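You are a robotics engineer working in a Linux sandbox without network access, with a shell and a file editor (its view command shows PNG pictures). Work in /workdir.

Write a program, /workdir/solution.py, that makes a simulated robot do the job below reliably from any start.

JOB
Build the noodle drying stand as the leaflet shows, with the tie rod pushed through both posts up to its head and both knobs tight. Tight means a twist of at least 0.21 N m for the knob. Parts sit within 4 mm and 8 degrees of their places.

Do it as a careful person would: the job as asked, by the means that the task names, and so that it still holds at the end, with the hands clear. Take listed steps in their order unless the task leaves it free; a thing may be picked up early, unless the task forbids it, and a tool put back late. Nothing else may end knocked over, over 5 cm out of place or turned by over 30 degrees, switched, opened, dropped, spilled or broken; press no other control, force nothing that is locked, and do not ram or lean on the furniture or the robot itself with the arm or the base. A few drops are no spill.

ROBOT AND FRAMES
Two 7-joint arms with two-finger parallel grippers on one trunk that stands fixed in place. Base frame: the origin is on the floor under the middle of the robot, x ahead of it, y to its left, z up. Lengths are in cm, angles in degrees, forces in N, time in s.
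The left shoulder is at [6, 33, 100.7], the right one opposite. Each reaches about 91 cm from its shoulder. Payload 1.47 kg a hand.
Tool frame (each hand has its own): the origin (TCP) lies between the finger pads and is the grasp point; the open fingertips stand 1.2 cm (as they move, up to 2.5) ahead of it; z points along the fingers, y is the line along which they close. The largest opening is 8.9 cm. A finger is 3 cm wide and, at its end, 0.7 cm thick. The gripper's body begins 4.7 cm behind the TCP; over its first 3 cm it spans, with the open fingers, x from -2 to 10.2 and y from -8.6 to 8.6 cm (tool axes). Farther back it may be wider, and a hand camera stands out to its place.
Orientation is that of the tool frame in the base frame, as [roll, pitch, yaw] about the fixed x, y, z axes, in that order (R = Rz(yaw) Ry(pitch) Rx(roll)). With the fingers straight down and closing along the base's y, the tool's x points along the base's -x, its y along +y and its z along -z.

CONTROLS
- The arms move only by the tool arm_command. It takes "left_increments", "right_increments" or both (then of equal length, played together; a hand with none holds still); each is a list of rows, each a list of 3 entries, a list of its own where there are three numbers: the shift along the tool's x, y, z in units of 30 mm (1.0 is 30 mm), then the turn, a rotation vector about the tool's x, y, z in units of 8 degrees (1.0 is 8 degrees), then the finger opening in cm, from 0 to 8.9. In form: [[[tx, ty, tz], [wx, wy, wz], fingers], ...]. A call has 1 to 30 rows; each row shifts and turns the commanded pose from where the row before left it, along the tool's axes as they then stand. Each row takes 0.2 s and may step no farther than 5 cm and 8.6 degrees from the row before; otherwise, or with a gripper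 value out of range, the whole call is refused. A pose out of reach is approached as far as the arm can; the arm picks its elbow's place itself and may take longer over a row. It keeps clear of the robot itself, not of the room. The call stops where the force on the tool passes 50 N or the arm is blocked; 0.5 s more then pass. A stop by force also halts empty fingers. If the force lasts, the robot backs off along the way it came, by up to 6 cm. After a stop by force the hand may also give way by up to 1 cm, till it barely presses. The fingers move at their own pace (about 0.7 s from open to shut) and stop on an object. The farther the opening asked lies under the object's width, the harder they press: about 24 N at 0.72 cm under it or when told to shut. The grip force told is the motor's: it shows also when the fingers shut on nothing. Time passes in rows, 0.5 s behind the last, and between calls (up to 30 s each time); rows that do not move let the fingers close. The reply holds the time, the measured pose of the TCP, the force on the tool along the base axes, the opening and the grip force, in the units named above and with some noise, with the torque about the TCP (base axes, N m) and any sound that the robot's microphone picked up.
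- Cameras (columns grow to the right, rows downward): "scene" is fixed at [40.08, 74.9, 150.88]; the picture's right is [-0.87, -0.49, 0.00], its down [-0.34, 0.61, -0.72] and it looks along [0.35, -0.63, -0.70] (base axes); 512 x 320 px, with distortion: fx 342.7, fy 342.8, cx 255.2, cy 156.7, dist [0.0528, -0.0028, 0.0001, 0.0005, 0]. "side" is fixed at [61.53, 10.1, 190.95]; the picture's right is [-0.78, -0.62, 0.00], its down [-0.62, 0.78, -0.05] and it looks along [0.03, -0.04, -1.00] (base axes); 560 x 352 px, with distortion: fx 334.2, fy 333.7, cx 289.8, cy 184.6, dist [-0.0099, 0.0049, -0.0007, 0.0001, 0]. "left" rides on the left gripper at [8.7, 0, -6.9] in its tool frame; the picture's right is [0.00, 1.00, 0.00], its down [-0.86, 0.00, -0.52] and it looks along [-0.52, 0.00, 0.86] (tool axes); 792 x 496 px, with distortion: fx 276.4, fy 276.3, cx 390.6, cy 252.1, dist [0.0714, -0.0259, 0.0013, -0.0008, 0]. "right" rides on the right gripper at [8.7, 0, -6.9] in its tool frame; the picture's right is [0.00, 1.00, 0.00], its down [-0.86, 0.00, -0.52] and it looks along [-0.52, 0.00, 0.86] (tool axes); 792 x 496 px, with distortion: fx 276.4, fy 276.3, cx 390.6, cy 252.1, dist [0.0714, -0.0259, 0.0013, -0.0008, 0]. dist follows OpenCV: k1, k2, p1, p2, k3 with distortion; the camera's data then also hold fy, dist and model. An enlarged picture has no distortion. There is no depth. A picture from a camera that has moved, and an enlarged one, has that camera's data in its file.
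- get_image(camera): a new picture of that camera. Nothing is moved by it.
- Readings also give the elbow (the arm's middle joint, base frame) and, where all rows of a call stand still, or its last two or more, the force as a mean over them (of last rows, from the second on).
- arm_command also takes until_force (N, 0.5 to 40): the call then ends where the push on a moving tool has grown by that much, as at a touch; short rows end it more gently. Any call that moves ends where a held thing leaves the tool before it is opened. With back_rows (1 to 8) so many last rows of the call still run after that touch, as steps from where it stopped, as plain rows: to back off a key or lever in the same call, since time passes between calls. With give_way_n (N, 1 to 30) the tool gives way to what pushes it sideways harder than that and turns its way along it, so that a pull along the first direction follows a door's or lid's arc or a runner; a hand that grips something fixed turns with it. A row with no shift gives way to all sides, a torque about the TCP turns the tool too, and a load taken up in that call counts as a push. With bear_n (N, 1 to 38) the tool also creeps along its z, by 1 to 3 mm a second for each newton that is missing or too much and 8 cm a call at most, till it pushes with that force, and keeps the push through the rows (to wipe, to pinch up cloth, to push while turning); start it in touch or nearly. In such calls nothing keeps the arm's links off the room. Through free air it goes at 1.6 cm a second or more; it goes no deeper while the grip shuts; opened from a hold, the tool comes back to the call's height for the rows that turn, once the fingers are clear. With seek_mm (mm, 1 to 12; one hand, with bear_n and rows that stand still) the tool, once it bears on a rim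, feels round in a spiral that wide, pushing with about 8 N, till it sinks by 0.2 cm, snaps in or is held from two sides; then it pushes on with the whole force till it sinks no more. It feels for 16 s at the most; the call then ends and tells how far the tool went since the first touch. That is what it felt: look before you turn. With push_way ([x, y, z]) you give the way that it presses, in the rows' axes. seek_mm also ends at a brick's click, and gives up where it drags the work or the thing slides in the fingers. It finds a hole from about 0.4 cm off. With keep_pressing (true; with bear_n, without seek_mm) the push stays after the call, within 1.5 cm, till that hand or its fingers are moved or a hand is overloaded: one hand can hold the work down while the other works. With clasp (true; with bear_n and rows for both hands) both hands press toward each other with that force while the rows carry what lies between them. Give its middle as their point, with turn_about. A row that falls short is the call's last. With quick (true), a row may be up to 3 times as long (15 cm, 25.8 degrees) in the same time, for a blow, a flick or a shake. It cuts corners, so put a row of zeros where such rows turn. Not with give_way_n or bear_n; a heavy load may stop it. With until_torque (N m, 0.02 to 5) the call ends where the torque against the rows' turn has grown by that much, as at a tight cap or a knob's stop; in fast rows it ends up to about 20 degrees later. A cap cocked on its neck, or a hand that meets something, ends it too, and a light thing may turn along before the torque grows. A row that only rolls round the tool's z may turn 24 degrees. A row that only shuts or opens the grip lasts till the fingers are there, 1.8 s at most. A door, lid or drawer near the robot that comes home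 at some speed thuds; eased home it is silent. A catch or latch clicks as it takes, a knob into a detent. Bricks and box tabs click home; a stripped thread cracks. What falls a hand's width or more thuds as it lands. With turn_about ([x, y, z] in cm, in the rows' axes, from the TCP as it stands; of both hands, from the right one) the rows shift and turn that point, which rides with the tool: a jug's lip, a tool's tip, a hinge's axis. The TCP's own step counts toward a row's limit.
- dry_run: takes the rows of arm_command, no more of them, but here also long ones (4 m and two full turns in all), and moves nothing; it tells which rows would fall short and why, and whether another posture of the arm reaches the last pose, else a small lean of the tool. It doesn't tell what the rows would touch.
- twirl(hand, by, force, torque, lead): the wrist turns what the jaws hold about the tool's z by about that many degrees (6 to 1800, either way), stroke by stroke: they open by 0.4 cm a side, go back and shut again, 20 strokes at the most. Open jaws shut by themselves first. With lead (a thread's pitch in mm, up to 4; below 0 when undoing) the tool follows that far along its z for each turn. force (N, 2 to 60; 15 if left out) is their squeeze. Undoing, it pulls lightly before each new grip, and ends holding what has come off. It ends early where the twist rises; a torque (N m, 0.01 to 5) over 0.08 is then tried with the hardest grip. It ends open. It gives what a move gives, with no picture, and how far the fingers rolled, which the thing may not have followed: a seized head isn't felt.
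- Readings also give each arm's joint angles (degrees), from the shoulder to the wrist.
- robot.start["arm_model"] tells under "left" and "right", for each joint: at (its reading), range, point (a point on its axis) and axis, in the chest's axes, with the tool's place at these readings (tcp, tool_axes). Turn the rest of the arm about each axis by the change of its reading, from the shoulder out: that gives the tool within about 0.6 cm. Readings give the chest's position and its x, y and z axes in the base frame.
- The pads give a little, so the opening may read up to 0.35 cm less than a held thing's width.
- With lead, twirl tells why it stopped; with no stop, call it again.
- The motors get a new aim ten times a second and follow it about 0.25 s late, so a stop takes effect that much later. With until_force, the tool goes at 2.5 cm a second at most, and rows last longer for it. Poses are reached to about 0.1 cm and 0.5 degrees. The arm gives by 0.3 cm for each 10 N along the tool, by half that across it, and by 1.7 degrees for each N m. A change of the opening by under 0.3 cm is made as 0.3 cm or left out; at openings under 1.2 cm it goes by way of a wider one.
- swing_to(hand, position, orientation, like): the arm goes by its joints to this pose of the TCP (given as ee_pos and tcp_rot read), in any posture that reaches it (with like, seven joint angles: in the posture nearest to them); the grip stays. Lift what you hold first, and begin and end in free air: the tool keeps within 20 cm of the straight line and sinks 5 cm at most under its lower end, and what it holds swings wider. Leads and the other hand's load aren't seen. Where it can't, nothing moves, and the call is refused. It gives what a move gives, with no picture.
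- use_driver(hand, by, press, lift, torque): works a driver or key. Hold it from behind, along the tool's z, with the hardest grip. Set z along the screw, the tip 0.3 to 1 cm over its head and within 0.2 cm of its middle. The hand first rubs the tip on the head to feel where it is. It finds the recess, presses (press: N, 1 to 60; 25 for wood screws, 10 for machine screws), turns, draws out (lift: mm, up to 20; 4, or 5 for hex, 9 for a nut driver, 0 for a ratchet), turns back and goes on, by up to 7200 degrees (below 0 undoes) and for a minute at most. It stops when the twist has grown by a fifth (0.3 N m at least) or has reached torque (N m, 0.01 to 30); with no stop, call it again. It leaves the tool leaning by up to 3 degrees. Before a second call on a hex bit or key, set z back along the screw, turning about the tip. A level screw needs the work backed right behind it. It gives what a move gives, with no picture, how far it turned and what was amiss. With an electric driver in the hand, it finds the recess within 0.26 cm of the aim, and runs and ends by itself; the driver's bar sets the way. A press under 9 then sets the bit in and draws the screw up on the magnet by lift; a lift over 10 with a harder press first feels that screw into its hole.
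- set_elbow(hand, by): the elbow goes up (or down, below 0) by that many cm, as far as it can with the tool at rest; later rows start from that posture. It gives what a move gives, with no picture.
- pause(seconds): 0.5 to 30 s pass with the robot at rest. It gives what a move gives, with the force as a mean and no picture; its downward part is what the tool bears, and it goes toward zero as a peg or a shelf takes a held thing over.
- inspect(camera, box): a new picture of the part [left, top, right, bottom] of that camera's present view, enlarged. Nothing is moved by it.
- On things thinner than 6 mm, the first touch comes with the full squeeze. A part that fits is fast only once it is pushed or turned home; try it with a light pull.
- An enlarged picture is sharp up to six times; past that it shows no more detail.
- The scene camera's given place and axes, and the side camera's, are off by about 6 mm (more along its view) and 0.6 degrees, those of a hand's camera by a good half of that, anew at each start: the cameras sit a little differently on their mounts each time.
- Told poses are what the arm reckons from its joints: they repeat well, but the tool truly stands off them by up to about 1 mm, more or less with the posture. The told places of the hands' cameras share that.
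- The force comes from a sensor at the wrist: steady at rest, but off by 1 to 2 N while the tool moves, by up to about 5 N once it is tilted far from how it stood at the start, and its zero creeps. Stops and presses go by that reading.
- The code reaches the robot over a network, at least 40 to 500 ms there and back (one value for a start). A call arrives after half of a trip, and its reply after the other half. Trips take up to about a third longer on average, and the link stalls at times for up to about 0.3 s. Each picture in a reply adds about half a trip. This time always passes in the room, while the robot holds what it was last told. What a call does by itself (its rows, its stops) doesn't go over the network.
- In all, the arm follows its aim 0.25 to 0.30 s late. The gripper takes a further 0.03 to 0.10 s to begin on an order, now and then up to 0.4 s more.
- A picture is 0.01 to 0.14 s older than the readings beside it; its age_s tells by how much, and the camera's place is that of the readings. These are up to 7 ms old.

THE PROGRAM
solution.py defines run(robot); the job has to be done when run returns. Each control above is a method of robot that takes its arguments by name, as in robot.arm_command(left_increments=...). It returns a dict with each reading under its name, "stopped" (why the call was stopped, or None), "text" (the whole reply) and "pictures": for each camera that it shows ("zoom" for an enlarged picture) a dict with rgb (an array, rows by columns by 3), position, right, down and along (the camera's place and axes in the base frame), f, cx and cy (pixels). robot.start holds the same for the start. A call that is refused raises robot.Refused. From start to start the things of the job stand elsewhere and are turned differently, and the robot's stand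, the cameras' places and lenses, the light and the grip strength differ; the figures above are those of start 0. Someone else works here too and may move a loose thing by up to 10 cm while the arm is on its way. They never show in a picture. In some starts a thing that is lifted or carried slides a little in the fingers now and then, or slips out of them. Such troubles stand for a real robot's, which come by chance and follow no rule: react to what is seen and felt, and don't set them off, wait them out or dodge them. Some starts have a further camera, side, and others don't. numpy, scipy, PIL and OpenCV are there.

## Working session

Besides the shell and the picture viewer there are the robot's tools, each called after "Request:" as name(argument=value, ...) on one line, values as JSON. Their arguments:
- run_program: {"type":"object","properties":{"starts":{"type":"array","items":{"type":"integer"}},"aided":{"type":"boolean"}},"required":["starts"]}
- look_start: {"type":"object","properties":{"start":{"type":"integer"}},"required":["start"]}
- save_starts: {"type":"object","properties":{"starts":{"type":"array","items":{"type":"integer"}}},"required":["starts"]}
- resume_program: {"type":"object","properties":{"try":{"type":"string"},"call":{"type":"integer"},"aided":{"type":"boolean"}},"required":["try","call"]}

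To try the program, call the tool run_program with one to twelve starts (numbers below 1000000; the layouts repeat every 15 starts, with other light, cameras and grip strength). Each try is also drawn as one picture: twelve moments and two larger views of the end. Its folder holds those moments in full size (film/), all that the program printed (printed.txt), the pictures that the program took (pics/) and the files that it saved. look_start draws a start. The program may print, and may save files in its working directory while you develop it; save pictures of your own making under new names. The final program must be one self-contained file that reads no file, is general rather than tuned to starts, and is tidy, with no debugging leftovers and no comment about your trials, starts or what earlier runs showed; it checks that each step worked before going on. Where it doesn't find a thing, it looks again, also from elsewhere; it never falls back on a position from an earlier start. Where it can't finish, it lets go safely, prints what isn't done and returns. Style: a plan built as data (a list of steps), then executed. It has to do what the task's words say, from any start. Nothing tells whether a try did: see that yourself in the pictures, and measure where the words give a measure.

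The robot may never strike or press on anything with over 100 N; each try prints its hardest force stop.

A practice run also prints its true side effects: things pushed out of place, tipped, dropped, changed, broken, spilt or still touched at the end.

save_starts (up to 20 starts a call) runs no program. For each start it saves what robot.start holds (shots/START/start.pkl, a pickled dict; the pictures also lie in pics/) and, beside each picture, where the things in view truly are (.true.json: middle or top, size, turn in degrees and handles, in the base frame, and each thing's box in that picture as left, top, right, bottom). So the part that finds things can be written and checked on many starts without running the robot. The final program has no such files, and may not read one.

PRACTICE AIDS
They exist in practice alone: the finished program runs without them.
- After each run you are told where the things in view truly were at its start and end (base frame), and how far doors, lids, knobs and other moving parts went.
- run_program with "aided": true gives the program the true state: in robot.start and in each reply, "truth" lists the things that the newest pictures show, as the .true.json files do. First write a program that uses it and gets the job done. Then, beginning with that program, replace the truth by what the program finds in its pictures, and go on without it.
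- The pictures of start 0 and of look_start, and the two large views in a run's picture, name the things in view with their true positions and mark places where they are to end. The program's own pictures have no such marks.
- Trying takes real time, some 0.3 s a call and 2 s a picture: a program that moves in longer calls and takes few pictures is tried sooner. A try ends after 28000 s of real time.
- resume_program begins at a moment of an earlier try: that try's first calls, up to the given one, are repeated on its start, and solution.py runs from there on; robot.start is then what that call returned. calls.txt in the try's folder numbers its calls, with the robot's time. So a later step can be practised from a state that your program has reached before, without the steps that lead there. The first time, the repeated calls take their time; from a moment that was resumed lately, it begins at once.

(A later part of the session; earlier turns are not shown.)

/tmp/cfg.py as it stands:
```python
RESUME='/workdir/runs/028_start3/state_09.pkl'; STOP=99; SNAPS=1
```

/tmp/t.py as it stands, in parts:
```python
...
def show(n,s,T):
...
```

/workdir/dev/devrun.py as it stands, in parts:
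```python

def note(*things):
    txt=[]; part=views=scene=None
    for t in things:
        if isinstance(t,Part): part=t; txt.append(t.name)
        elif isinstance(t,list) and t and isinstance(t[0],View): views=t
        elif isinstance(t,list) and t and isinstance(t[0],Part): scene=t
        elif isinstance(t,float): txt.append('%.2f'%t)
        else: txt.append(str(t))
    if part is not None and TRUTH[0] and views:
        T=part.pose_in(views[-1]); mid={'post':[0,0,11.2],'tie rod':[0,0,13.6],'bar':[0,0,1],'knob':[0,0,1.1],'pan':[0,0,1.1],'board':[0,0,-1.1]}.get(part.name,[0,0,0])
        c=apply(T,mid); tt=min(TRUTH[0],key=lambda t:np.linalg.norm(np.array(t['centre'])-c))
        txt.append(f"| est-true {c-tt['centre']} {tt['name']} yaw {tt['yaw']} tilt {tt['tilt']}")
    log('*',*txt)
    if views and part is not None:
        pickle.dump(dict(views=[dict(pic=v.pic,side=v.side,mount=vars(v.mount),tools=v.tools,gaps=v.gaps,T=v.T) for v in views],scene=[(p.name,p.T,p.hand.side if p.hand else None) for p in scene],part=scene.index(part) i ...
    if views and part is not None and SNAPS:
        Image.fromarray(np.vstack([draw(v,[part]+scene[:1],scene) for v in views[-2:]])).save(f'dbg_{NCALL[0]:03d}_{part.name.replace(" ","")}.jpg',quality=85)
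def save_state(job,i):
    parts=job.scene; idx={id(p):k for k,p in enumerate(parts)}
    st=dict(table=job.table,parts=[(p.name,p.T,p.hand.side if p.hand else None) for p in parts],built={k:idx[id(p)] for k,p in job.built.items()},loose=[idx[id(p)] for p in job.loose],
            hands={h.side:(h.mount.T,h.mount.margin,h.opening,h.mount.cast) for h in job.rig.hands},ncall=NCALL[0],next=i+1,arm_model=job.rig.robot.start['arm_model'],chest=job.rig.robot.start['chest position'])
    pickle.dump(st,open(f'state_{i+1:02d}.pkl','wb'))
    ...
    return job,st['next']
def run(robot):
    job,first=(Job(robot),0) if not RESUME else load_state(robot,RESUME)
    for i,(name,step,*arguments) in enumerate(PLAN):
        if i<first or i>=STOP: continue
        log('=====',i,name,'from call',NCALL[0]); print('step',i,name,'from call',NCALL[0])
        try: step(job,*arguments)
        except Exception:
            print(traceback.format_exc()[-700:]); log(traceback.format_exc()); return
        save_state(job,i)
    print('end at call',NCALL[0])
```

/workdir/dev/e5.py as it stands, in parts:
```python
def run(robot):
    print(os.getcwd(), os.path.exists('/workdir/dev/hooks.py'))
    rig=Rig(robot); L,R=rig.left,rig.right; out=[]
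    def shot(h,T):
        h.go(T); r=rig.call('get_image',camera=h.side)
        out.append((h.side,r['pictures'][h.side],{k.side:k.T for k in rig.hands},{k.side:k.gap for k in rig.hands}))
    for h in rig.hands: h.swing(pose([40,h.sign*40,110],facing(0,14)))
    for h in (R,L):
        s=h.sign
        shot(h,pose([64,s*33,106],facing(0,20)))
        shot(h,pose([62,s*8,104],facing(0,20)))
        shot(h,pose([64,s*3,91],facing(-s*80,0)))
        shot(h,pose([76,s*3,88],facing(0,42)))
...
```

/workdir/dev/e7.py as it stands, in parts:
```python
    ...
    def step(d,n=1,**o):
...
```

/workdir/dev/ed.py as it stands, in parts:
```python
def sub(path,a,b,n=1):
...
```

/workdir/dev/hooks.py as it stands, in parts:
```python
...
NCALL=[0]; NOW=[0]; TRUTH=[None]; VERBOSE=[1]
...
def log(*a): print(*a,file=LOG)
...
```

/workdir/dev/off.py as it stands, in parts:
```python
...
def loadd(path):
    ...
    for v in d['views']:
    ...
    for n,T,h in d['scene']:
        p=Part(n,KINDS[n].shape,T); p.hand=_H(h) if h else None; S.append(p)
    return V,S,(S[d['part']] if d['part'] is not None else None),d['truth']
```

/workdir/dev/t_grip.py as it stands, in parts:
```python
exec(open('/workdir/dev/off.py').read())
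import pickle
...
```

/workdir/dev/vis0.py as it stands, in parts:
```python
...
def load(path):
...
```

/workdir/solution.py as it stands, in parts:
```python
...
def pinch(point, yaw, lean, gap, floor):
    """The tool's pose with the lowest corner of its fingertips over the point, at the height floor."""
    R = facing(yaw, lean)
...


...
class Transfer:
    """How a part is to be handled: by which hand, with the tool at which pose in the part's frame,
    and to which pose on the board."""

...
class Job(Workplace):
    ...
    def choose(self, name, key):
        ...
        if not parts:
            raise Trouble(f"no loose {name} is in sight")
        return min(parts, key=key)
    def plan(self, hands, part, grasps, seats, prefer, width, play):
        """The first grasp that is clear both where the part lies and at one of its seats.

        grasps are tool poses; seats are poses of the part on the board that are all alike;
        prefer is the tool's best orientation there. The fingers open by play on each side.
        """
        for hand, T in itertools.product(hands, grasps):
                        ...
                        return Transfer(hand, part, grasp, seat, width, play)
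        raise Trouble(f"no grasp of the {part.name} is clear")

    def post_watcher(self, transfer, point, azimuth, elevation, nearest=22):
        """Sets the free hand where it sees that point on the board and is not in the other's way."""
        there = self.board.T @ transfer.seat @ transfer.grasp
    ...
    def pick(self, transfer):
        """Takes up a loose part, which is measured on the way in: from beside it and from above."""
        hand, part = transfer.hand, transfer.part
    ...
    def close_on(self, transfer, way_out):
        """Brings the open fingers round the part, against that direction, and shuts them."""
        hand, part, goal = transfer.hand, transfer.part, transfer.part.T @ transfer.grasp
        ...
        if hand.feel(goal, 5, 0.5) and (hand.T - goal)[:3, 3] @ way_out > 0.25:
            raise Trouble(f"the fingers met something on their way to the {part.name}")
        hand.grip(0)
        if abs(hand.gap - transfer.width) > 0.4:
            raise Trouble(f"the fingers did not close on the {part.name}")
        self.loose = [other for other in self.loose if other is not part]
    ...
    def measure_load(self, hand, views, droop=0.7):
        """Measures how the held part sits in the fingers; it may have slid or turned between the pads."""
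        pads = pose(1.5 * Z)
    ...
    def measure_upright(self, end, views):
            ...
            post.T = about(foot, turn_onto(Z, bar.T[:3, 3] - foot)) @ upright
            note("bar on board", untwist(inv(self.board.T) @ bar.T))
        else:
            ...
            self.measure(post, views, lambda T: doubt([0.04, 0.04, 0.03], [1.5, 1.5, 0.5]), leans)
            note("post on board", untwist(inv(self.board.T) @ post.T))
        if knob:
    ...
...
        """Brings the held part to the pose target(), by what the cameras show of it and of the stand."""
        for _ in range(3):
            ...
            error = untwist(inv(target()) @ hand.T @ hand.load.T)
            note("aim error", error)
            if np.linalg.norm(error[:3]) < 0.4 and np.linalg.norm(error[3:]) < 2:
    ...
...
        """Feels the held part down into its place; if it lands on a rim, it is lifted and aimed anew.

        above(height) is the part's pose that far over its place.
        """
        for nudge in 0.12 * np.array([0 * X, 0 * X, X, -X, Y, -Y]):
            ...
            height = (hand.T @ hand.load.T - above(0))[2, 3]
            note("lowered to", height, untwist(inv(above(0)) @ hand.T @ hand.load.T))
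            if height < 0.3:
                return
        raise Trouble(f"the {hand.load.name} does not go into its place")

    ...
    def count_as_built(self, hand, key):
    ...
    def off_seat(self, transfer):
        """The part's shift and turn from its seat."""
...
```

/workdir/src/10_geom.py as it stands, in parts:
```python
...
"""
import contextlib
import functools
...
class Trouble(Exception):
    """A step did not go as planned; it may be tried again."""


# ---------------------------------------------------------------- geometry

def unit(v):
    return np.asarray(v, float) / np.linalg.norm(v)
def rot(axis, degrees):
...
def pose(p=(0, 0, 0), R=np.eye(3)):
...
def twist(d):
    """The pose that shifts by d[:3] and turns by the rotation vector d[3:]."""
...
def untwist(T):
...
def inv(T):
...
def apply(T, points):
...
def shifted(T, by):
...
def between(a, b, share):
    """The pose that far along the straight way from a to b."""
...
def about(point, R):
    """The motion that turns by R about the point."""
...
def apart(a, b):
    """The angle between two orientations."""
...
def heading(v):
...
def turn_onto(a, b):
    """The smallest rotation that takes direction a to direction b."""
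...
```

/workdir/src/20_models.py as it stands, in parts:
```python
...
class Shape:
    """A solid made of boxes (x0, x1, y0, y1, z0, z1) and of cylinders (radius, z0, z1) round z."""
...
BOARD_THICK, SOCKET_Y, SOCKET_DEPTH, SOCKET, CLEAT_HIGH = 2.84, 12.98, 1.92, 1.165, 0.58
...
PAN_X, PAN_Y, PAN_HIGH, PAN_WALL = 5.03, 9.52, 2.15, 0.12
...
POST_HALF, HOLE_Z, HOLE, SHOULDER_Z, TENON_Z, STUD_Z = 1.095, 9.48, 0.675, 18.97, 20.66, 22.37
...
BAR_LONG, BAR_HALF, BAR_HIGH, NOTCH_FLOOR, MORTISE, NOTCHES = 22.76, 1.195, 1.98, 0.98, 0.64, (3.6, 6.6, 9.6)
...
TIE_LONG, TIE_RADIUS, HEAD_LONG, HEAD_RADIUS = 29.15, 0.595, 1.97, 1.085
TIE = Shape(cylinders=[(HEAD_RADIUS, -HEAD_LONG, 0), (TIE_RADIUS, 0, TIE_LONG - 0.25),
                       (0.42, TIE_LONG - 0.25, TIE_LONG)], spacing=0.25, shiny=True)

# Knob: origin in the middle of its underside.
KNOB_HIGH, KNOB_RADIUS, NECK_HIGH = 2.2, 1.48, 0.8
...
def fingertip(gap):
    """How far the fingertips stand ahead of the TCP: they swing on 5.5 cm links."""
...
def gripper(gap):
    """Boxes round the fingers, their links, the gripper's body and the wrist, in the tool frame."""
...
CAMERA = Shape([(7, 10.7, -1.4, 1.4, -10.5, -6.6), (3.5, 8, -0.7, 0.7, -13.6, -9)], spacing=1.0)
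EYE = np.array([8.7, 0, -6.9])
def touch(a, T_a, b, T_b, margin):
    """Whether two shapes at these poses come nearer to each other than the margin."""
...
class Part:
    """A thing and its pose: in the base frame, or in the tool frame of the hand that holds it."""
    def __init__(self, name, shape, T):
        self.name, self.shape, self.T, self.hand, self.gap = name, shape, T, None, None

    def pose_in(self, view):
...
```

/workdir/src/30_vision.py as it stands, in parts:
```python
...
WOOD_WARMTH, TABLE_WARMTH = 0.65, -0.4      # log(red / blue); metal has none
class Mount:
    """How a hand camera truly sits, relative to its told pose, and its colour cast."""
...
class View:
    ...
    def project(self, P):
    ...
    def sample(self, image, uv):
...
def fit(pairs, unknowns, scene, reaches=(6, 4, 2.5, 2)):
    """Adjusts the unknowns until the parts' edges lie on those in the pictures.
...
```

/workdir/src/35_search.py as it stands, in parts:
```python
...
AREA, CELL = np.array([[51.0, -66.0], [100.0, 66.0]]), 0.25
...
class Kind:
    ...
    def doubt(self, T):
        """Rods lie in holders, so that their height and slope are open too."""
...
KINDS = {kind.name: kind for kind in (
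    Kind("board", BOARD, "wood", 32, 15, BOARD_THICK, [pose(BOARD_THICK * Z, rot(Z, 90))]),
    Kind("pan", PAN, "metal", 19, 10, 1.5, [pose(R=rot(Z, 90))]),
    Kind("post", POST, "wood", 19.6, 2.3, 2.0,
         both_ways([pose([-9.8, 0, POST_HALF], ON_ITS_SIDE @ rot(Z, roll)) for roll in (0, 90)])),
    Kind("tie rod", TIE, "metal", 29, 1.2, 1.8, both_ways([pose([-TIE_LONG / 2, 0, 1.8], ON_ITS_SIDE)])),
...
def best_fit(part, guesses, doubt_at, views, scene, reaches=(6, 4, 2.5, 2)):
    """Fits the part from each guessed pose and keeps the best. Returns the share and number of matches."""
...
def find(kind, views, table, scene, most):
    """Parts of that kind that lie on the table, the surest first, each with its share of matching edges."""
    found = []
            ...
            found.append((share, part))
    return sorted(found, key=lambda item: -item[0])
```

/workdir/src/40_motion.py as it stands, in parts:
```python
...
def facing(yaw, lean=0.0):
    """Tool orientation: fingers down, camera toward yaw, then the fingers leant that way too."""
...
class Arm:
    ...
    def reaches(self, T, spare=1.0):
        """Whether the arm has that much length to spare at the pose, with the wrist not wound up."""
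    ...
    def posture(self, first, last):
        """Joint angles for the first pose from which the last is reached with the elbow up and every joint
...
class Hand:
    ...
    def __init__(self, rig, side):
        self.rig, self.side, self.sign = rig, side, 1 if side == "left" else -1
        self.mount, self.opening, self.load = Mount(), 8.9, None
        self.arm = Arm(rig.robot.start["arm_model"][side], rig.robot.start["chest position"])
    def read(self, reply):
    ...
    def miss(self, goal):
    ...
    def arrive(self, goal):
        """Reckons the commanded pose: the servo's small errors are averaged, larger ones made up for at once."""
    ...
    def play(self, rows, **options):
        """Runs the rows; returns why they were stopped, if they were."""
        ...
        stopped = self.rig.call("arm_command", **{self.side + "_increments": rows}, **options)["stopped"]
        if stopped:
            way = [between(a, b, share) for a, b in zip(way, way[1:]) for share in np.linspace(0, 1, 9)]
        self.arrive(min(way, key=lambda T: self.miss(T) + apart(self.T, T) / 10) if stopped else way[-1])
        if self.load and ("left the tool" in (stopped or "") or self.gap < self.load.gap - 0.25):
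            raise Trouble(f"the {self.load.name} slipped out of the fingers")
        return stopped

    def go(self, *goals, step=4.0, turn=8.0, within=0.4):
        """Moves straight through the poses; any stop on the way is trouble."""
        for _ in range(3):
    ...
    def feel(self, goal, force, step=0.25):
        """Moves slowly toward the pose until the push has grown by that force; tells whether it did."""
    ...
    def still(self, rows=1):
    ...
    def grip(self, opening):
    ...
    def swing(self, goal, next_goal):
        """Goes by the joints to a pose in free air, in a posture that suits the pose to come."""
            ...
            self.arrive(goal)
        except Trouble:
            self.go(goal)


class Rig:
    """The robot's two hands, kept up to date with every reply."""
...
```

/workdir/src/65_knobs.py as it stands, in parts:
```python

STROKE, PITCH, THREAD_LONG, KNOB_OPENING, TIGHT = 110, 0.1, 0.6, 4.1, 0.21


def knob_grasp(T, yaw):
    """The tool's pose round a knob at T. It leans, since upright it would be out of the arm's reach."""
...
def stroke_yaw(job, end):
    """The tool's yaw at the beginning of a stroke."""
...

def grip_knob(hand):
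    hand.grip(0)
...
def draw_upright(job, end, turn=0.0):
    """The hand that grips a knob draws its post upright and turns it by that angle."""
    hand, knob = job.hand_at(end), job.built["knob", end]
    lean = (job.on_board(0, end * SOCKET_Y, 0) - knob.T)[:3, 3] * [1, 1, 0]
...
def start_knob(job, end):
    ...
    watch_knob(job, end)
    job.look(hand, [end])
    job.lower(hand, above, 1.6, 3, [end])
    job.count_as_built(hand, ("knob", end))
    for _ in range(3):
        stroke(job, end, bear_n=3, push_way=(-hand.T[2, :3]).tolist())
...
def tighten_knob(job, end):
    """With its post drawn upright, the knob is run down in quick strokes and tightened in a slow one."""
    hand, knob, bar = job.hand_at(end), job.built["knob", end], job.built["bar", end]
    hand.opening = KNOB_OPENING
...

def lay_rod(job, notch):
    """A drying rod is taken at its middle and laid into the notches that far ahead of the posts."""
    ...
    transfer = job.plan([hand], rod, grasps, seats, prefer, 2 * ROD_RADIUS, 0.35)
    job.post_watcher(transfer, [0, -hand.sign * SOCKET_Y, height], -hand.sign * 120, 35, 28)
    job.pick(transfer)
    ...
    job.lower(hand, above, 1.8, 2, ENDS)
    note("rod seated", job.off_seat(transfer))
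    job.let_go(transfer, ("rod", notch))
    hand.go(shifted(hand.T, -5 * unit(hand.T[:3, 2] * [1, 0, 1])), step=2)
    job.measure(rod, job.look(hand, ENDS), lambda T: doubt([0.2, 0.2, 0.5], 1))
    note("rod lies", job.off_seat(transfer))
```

View /tmp/a.jpg

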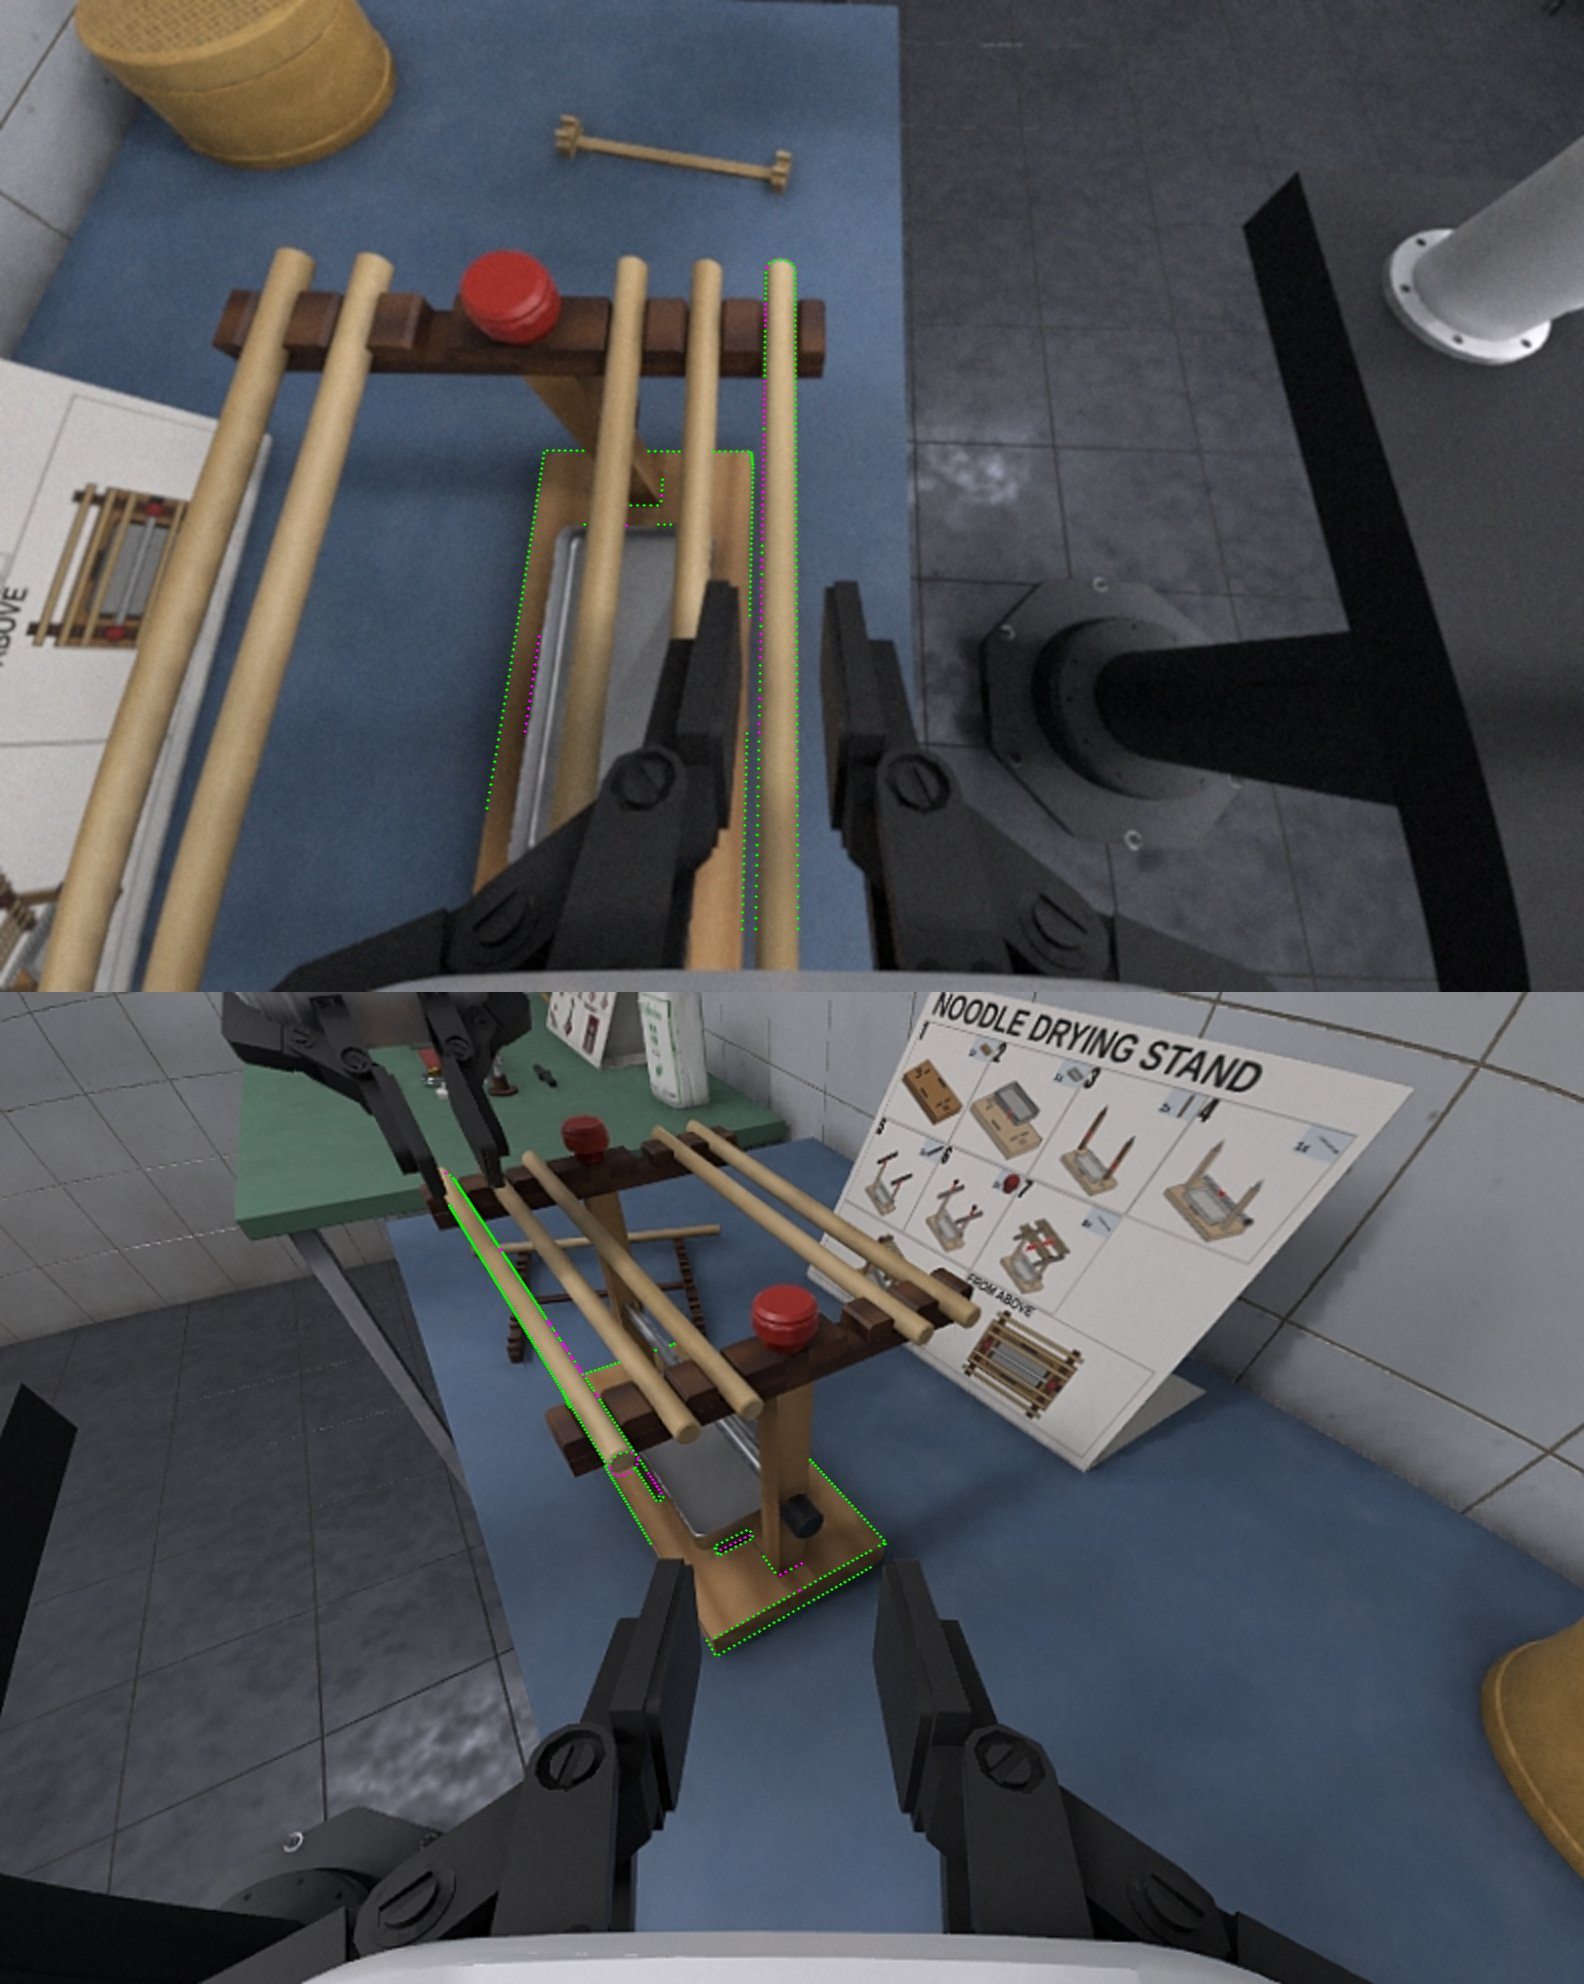

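```bash
cd /workdir && cp -r src /tmp/src_bak1 && python3 - <<'E'
import sys; sys.path.insert(0,'dev')
from ed import sub
# ---- parts
sub('src/20_models.py','''        self.name, self.shape, self.T, self.hand, self.gap = name, shape, T, None, None
''','''        self.name, self.shape, self.T = name, shape, T
        self.hand = self.gap = None     # while it is held
        self.key = self.seat = None     # once it has a place in the stand
''')
sub('src/20_models.py','''# Knob: origin''','''HEAD = Shape(cylinders=[(HEAD_RADIUS, -HEAD_LONG, 0)], spacing=0.15)

# Knob: origin''')
sub('src/20_models.py','''spacing=0.25, shiny=True)

HEAD''','''spacing=0.25, shiny=True)
HEAD''')
# ---- hand trail
sub('src/40_motion.py','self.mount, self.opening, self.load = Mount(), 8.9, None','self.mount, self.opening, self.load, self.trail = Mount(), 8.9, None, []')
sub('src/40_motion.py','''        if stopped:
            way = [between(a, b, share) for a, b in zip(way, way[1:]) for share in np.linspace(0, 1, 9)]
        self.arrive(min(way, key=lambda T: self.miss(T) + apart(self.T, T) / 10) if stopped else way[-1])
        if self.load and ("left the tool" in (stopped or "") or self.gap < self.load.gap - 0.25):
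            raise Trouble(f"the {self.load.name} slipped out of the fingers")
''','''        if stopped:
            fine = [between(a, b, share / 8) for a, b in zip(way, way[1:]) for share in range(8)] + way[-1:]
            last = int(np.argmin([self.miss(T) + apart(self.T, T) / 10 for T in fine]))
            way = fine[:last:8] + [fine[last]]
        self.trail += way[1:]
        self.arrive(way[-1])
        if self.load and ("left the tool" in (stopped or "") or self.gap < self.load.gap - 0.25):
            raise Slipped(f"the {self.load.name} slipped out of the fingers")
''')
sub('src/10_geom.py','''    """A step did not go as planned; it may be tried again."""
''','''    """A step did not go as planned; it may be tried again."""


class Slipped(Trouble):
    """The fingers have lost what they held."""
''')
sub('src/40_motion.py','''        except Trouble:
            self.go(goal)
''','''        except Trouble:
            self.go(goal)
''')
E
cat > src/50_job.py <<'E'

# ---------------------------------------------------------------- the workplace

TABLE_GUESS, FREE_AIR, BACK_OF_TABLE = 74.0, 34.0, 96.0
KIT = {"pan": 1, "post": 2, "tie rod": 1, "bar": 2, "knob": 2, "rod": 6}
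ENDS = (1, -1)      # of the board: left and right
VIEW_DOUBT = doubt(0.05, 0.06)


def home(hand):
    return pose([42, hand.sign * 38, 110], facing(0, 20))


def overview(hand, y):
    return pose([63, hand.sign * y, 108], facing(0, 28))


class Workplace:
    """The robot, and what is known of the board, the parts built onto it and those still loose."""

    def __init__(self, robot):
        self.rig = Rig(robot)
        self.left, self.right = self.rig.hands
        self.table, self.board, self.built, self.loose = TABLE_GUESS, None, {}, []

    def other(self, hand):
        return self.left if hand is self.right else self.right

    def hand_at(self, end):
        return self.left if end > 0 else self.right

    @property
    def stand(self):
        return ([self.board] if self.board else []) + list(self.built.values())

    @property
    def scene(self):
        return self.stand + self.loose + [hand.load for hand in self.rig.hands if hand.load]

    def on_board(self, x, y, z):
        return self.board.T @ pose([x, y, z])

    # -- getting about

    def free(self, hand, T, margin, gap=None, ignore=(), floor=None, other_at=None):
        """Whether the hand can stand at the pose, with what it holds, and keep the margin from all else."""
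        if not hand.arm.reaches(T):
            return False
        movers = [(gripper(round(gap or max(hand.gap, hand.opening), 1)), T), (CAMERA, T)]
        if hand.load and hand.load not in ignore:
            movers.append((hand.load.shape, T @ hand.load.T))
        other = self.other(hand)
        others = [(part.shape, part.T, margin) for part in self.stand + self.loose if part not in ignore]
        for there in other_at or [other.T]:
            others += [(gripper(round(other.gap, 1)), there, 2.5), (CAMERA, there, 2.5)]
        for shape, here in movers:
            P = apply(here, shape.points)
            if P[:, 2].min() < self.table + (margin if floor is None else floor) or P[:, 0].max() > BACK_OF_TABLE:
                return False
            if any(touch(shape, here, *thing) for thing in others):
                return False
        return True

    def free_way(self, hand, poses, margin, **options):
        for a, b in zip(poses, poses[1:]):
            n = int(max(np.linalg.norm(a[:3, 3] - b[:3, 3]) / 1.5, apart(a, b) / 5)) + 1
            if not all(self.free(hand, between(a, b, i / n), margin, **options) for i in range(n, 0, -1)):
                return False
        return True

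    def move(self, hand, goal):
        """Takes the hand to the pose by the lowest way that is clear: up, across and down."""
        start = hand.T
        if self.free_way(hand, [start, goal], 1.0, floor=3):
            return hand.go(goal)

        def legs(T, height):
            sidesteps = [0 * X, -5 * X, 6 * hand.sign * Y, -7 * T[:3, 2], -11 * X, 12 * hand.sign * Y - 5 * X]
            ways = [[T, shifted(T, aside), shifted(T, aside + max(height - T[2, 3], 0) * Z)] for aside in sidesteps]
            return [way for way in ways if self.free_way(hand, way, 0.3)]

        for height in np.arange(min(start[2, 3], goal[2, 3]), self.table + 42, 4.0):
            for up, down in itertools.product(legs(start, height), legs(goal, height)):
                if self.free_way(hand, [up[-1], down[-1]], 1.0, floor=3):
                    return hand.go(*up[1:], *down[::-1])
        raise Trouble(f"the {hand.side} hand has no clear way to {goal[:3, 3].round(1)}")

    def overhead(self, hand, T):
        """The pose raised into free air, and drawn back as far as the arm's reach asks."""
        T = shifted(T, max(self.table + FREE_AIR - T[2, 3], 0) * Z)
        for _ in range(15):
            if not hand.arm.reaches(T, 3):
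                T = shifted(T, 2 * unit((hand.arm.shoulder - T[:3, 3]) * [1, 1, 0]))
        return T

    def travel(self, hand, goal):
        """Takes an empty hand to the pose through the free air, where the arm regains its plain posture."""
        if hand.miss(goal) < 3 and apart(hand.T, goal) < 10:
            return self.move(hand, goal)
        if hand.T[2, 3] < self.table + FREE_AIR - 1 and hand.T[0, 3] > AREA[0, 0] - 2:
            self.move(hand, self.overhead(hand, hand.T))
        hand.swing(self.overhead(hand, goal), goal)
        if hand.miss(goal) > 0.5:
            self.move(hand, goal)

    def withdraw(self, *hands):
        """Takes the hands out of the way, the higher one first."""
        for hand in sorted(hands or self.rig.hands, key=lambda hand: -hand.T[2, 3]):
            if hand.miss(home(hand)) > 1:
                self.travel(hand, home(hand))

    def back_off(self, hand):
        """Eases an empty hand out of a tight place, by feel and the freest way."""
        if not self.free(hand, hand.T, 0.6):
            ways = [6 * unit(way) for way in (Z - hand.T[:3, 2], -hand.T[:3, 2], Z, -X)]
            way = max(ways, key=lambda way: sum(self.free(hand, shifted(hand.T, share * way), share / 2 - 0.1)
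                                                for share in np.linspace(0.1, 1, 8)))
            hand.feel(shifted(hand.T, way), 8, 0.5)

    def watch(self, hand, point, azimuth, elevation, other_at=None, nearest=22):
        """Sets an empty hand where its camera sees the point from about that way."""
        for farther, rise, turn in itertools.product((0, 6, 12), (0, 10, 20), (0, 20 * hand.sign, -15 * hand.sign)):
            R = facing(azimuth + turn + 180, 106 - elevation - rise)
            eye = point + (nearest + farther) * rot(Z, azimuth + turn) @ rot(Y, -elevation - rise) @ X
            T = pose(eye - R @ EYE, R)
            if hand.miss(T) < 2 and apart(hand.T, T) < 5:
                return
            if self.free(hand, T, 2.0, floor=4, other_at=other_at) and hand.arm.posture(self.overhead(hand, T), T)[1]:
                return self.travel(hand, T)
        raise Trouble(f"there is no room for the {hand.side} hand to watch from")

    # -- looking

    def survey(self):
        """Finds the board, calibrates both hand cameras on it, and finds the loose parts."""
        self.board = None
        self.withdraw()
        wide, close = [], []
        for hand in self.rig.hands:
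            wide += self.look_over(hand)
            if self.board is None:
                self.find_board(wide)
            close.append(wide[-1])
            for offset, R in (([-7, hand.sign * 5, 15], facing(-hand.sign * 80)),
                              ([5, hand.sign * 3, 12], facing(0, 44)),
                              ([-4, hand.sign * 13, 13], facing(hand.sign * 85))):
                hand.go(pose(self.board.T[:3, 3] + offset, R))
                close.append(self.rig.look(hand))
            self.withdraw(hand)
        self.calibrate(close)
        self.take_stock(wide)

    def look_over(self, hand):
        """Pictures of that hand's half of the table."""
        views = []
        for y in (33, 8):
            self.travel(hand, overview(hand, y))
            views.append(self.rig.look(hand))
        return views

    def find_board(self, views):
        found = find(KINDS["board"], views, self.table, [], 1)
        if not found:
            raise Trouble("the board is not in sight")
        self.board = found[0]
        if self.board.T[0, 0] < 0:
            self.board.T = self.board.T @ pose(R=rot(Z, 180))

    def calibrate(self, views):
        """Finds how the cameras sit, and their colour casts, from four pictures of the bare board by each."""
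        unknowns = {self.board: doubt(1, [0, 0, 3]), **{hand.mount: doubt(0.4, 0.4) for hand in self.rig.hands}}
        pairs = [(view, self.board) for view in views]
        fit(pairs, unknowns, [], (12, 8, 6, 4))
        share, _ = fit(pairs, {**unknowns, **{view: 3 * VIEW_DOUBT for view in views}}, [], (4, 2.5, 2))
        if share < 0.75:
            for hand in self.rig.hands:
                hand.mount = Mount()
            raise Trouble("the pictures of the board do not agree")
        self.table = self.board.T[2, 3] - BOARD_THICK
        top = apply(self.board.T, [[x, y, 0] for x in (-4, 0, 4) for y in range(-8, 9, 2)])
        for view in views[2::4]:
            view.mount.cast = np.median(view.sample(view.warmth, view.project(top)[None])) - WOOD_WARMTH
            view.mount.margin = 0.15
        note("cal", share, [(untwist(h.mount.T), h.mount.cast) for h in self.rig.hands], untwist(self.board.T))

    def take_stock(self, views):
        """Checks that the loose parts lie where they were last seen, and searches for all others."""
        for part in list(self.loose):
            share, count = best_fit(part, [part.T], KINDS[part.name].doubt, views, self.scene)
            note("stock", part, share, count, views, self.scene)
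            if share < 0.65 or count < 30:
                self.loose.remove(part)
        for name, number in KIT.items():
            missing = number - sum(part.name == name for part in self.scene)
            if missing > 0:
                self.loose += find(KINDS[name], views, self.table, self.scene, missing)
        note("loose", [(part.name, part.T[:3, 3].round(1).tolist()) for part in self.loose])

    def follow_stand(self, views, shifts=()):
        """Measures the board anew, as the first view shows it, and moves along what is built on it."""
        before, pairs = self.board.T.copy(), [(view, self.board) for view in views]
        unknowns = {self.board: doubt([0.3, 0.3, 0.05], [0, 0, 0.5]), **{view: VIEW_DOUBT for view in views[1:]}}
        riders = {part: inv(before) @ part.T for part in self.stand}
        for shift in [np.zeros(6), *shifts, None]:
            for part, T in riders.items():
                part.T = before @ (T if shift is None else twist(shift) @ T)
            if shift is None:
                raise Trouble("the board is no longer where it was")
            share, count = fit(pairs, unknowns, self.scene)
            note("board", share, count, untwist(inv(before) @ self.board.T))
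            if share > 0.7:
                break
        for part, T in riders.items():
            part.T = self.board.T @ T

    def measure(self, part, views, doubt_at, nudges=(), good=0.85):
        """Fits a part to the views; unless that is good, also from its pose nudged in those ways."""
        before = part.T
        share, count = best_fit(part, [before], doubt_at, views, self.scene, (7, 4, 2.5, 2))
        if share < good and len(nudges):
            guesses = [part.T] + [nudge @ before for nudge in nudges]
            share, count = best_fit(part, guesses, doubt_at, views, self.scene, (7, 4, 2.5, 2))
        note("measure", part, share, count, views, self.scene, untwist(inv(before) @ part.T))
        if share < 0.6 or count < 30:
            part.T = before
            raise Trouble(f"the {part.name} is not seen where it should be")
E
python3 - <<'E'
import sys; sys.path.insert(0,'/workdir/dev')
from ed import sub
sub('src/35_search.py','''    """Parts of that kind that lie on the table, the surest first, each with its share of matching edges."""''','''    """Up to that many parts of the kind that lie on the table and are not in the scene yet, the surest first."""''')
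sub('src/35_search.py','''    return sorted(found, key=lambda item: -item[0])''','''    return [part for _, part in sorted(found, key=lambda item: -item[0])[:most]]''')
E
cat > src/55_handling.py <<'E'

# ---------------------------------------------------------------- handling parts

# How far a part that was just let go may be from its seat, along the board's axes.
SLACK = {"pan": (0.35, 0.35, 0.3), "post": (0.3, 0.3, 0.4), "bar": (1.4, 1.4, 0.3), "rod": (0.3, 0.25, 0.3)}


def pinch(point, yaw, lean, gap, floor):
    """The tool's pose with the lowest corner of its fingertips over the point, at the height floor."""
    R = facing(yaw, lean)
    corner = R @ [-np.clip(lean / 10, -1.5, 1.5), 0, fingertip(gap)]
    drop = fingertip(gap) * np.cos(np.radians(lean)) + 1.5 * abs(np.sin(np.radians(lean)))
    return pose([point[0] - corner[0], point[1] - corner[1], floor + drop], R)


def turns(axis, step):
    return [pose(R=rot(axis, angle)) for angle in range(0, 360, step)]


def slides(part):
    """Shifts of a part along its length, which its long edges do not show."""
    along = part.T[:3, np.ptp(part.shape.bounds, axis=0).argmax()]
    return [pose(distance * along) for distance in (-1.4, -0.7, 0.7, 1.4)]


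class Transfer:
    """How a part is to be handled: by which hand, with the tool at which pose in the part's frame,
    and to which pose on the board."""

    def __init__(self, hand, part, grasp, seat, width, play):
        self.hand, self.part, self.grasp, self.seat = hand, part, grasp, seat
        self.width, self.opening = width, width + 2 * play


class Job(Workplace):
    """Picks parts up, brings them to their places, lets them go and checks them."""

    def __init__(self, robot):
        super().__init__(robot)
        self.done = set()

    # -- taking

    def choose(self, name, key=lambda part: 0):
        parts = [part for part in self.loose if part.name == name]
        if not parts:
            raise Trouble(f"no loose {name} is in sight")
        return min(parts, key=key)

    def plan(self, hands, part, grasps, seats, prefer, width, play):
        """The first grasp that is clear both where the part lies and at one of its seats.

        grasps are tool poses; seats are poses of the part on the board that are all alike;
        prefer is the tool's best orientation there. The fingers open by play on each side.
        """
        for hand, T in itertools.product(hands, grasps):
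            alone = dict(gap=width + 2 * play, ignore=[part], other_at=[home(self.other(hand))])
            if self.free_way(hand, [shifted(T, 4 * Z), T], 0.1, **alone):
                grasp = inv(part.T) @ T
                for seat in sorted(seats, key=lambda seat: apart(self.board.T @ seat @ grasp, prefer)):
                    there = self.board.T @ seat @ grasp
                    if hand.arm.reaches(shifted(there, 4 * Z)) and self.free(hand, there, 0.1, **alone):
                        return Transfer(hand, part, grasp, seat, width, play)
        raise Trouble(f"no grasp of the {part.name} is clear")

    def post_watcher(self, transfer, point, azimuth, elevation, nearest=22):
        """Sets the free hand where it sees that point on the board and is not in the other's way."""
        there = self.board.T @ transfer.seat @ transfer.grasp
        busy = [transfer.part.T @ transfer.grasp, there, shifted(there, 7 * Z)]
        self.watch(self.other(transfer.hand), apply(self.board.T, point), azimuth, elevation, busy, nearest)

    def pick(self, transfer):
        """Takes up a loose part, which is measured on the way in: from beside it and from above."""
        hand, part = transfer.hand, transfer.part
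        hand.opening = transfer.opening
        goal = part.T @ transfer.grasp
        outward = hand.sign * goal[:3, 1] * np.sign(goal[1, 1])
        lookouts = [shifted(goal, up * Z - back * X + aside * outward)
                    for up in (8, 5) for back in (0, 3, 6, 9) for aside in (8, -8)]
        self.travel(hand, next((T for T in lookouts if self.free(hand, T, 1.0)), shifted(goal, 4 * Z)))
        views = [self.rig.look(hand)]
        self.measure(part, views, KINDS[part.name].doubt, slides(part), good=1)
        self.move(hand, shifted(part.T @ transfer.grasp, 4 * Z))
        self.measure(part, views + [self.rig.look(hand)], KINDS[part.name].doubt)
        self.close_on(transfer, Z)
        hand.go(shifted(hand.T, 4 * Z), step=2)

    def close_on(self, transfer, way_out):
        """Brings the open fingers round the part, against that direction, and shuts them."""
        hand, part, goal = transfer.hand, transfer.part, transfer.part.T @ transfer.grasp
        hand.go(shifted(goal, 2.5 * way_out))
        if hand.feel(goal, 5, 0.5) and (hand.T - goal)[:3, 3] @ way_out > 0.25:
            raise Trouble(f"the fingers met something on their way to the {part.name}")
        hand.grip(0)
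        if abs(hand.gap - transfer.width) > 0.4 or hand.gap < 0.1:
            raise Trouble(f"the fingers did not close on the {part.name}")
        self.forget(part)
        part.T, part.hand, part.gap = inv(hand.T) @ part.T, hand, hand.gap
        hand.load, hand.trail = part, [hand.command]

    def forget(self, part):
        self.loose = [other for other in self.loose if other is not part]
        self.built = {key: other for key, other in self.built.items() if other is not part}

    # -- measuring

    def look(self, hand, ends=()):
        """Pictures from the working hand and the other; the board and its posts at these ends are measured."""
        views = [self.rig.look(h) for h in (hand, self.other(hand))]
        self.follow_stand(views)
        for end in ends:
            self.measure_upright(end, views)
        return views

    def measure_upright(self, end, views):
        """Measures how a post leans in its socket; by its bar, once it has one."""
        post, bar = self.built["post", end], self.built.get(("bar", end))
        upright = self.on_board(0, end * SOCKET_Y, -SOCKET_DEPTH)
        foot = upright[:3, 3]
        leans = [about(foot, rot(axis, lean)) for axis in (X, Y) for lean in (-2.6, -1.3, 1.3, 2.6)]
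        if bar:
            before, spins = bar.T, [about(foot, rot(Z, spin)) for spin in (-3, 3)]
            self.measure(bar, views, lambda T: doubt(0.3, [1, 1, 3]), leans + spins, good=0.73)
            post.T = about(foot, turn_onto(Z, bar.T[:3, 3] - foot)) @ upright
            if ("knob", end) in self.built:
                self.built["knob", end].T = shifted(self.built["knob", end].T, (bar.T - before)[:3, 3])
            note("bar on board", untwist(inv(self.board.T) @ bar.T))
        else:
            post.T = upright
            self.measure(post, views, lambda T: doubt([0.04, 0.04, 0.03], [1.5, 1.5, 0.5]), leans)
            note("post on board", untwist(inv(self.board.T) @ post.T))

    def measure_load(self, hand, views, droop=0.7):
        """Measures how the held part sits in the fingers; it may have slid or turned between the pads."""
        pads = pose(1.5 * Z)
        slips = [pads @ twist([x, 0, z, 0, turn, 0]) @ inv(pads) for size in (1, -1, 2, -2)
                 for x, z, turn in size * np.diag([0.6, 0.6, 4])]
        self.measure(hand.load, views, lambda T: doubt([0.5, 0.1, 0.5], [droop, 3, droop], inv(T) @ pads), slips)

    # -- placing

    def aim(self, hand, target, ends=(), **options):
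        """Brings the held part to the pose target(), by what the cameras show of it and of the stand."""
        for _ in range(3):
            hand.go(target() @ inv(hand.load.T))
            self.measure_load(hand, self.look(hand, ends), **options)
            error = untwist(inv(target()) @ hand.T @ hand.load.T)
            note("aim error", error)
            if np.linalg.norm(error[:3]) < 0.4 and np.linalg.norm(error[3:]) < 2:
                break
        if hand.miss(target() @ inv(hand.load.T)) > 0.15:
            hand.go(target() @ inv(hand.load.T))

    def lower(self, hand, above, hover, force, ends=(), **options):
        """Feels the held part down into its place; if it lands on a rim, it is lifted and aimed anew.

        above(height) is the part's pose that far over its place.
        """
        for nudge in 0.12 * np.array([0 * X, 0 * X, X, -X, Y, -Y]):
            self.aim(hand, lambda: shifted(above(hover), nudge), ends, **options)
            hand.feel(shifted(above(-0.5), nudge) @ inv(hand.load.T), force)
            height = (hand.T @ hand.load.T - above(0))[2, 3]
            note("lowered to", height, untwist(inv(above(0)) @ hand.T @ hand.load.T))
            if height < 0.3:
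                return
        raise Trouble(f"the {hand.load.name} does not go into its place")

    def unload(self, hand):
        """From now on the held part counts as built, if it has a place in the stand, or else as loose."""
        part = hand.load
        part.T, part.hand, hand.load = hand.T @ part.T, None, None
        if part.key:
            self.built[part.key] = part
        else:
            self.loose.append(part)

    def let_go(self, transfer, key):
        transfer.part.key, transfer.part.seat = key, transfer.seat
        self.unload(transfer.hand)
        transfer.hand.grip(transfer.opening)

    def confirm(self, part, views):
        """Checks a part that was let go; if it is not in its place, it counts as loose again."""
        try:
            self.measure(part, views, lambda T: doubt(0.3, 2), slides(part), good=1 if part.name == "rod" else 0.73)
            error = untwist(inv(self.board.T) @ part.T @ inv(pose(R=part.seat[:3, :3])))
            error[:3] -= part.seat[:3, 3]
            note(part.name, "lies", error)
            if (np.abs(error[:3]) > SLACK[part.name]).any() or np.linalg.norm(error[3:]) > 6:
                raise Trouble(f"the {part.name} is off its place by {error[:3].round(2)} cm")
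        except Trouble:
            self.forget(part)
            self.loose.append(part)
            part.key = None
            raise

    # -- when something goes wrong

    def put_back(self, hand):
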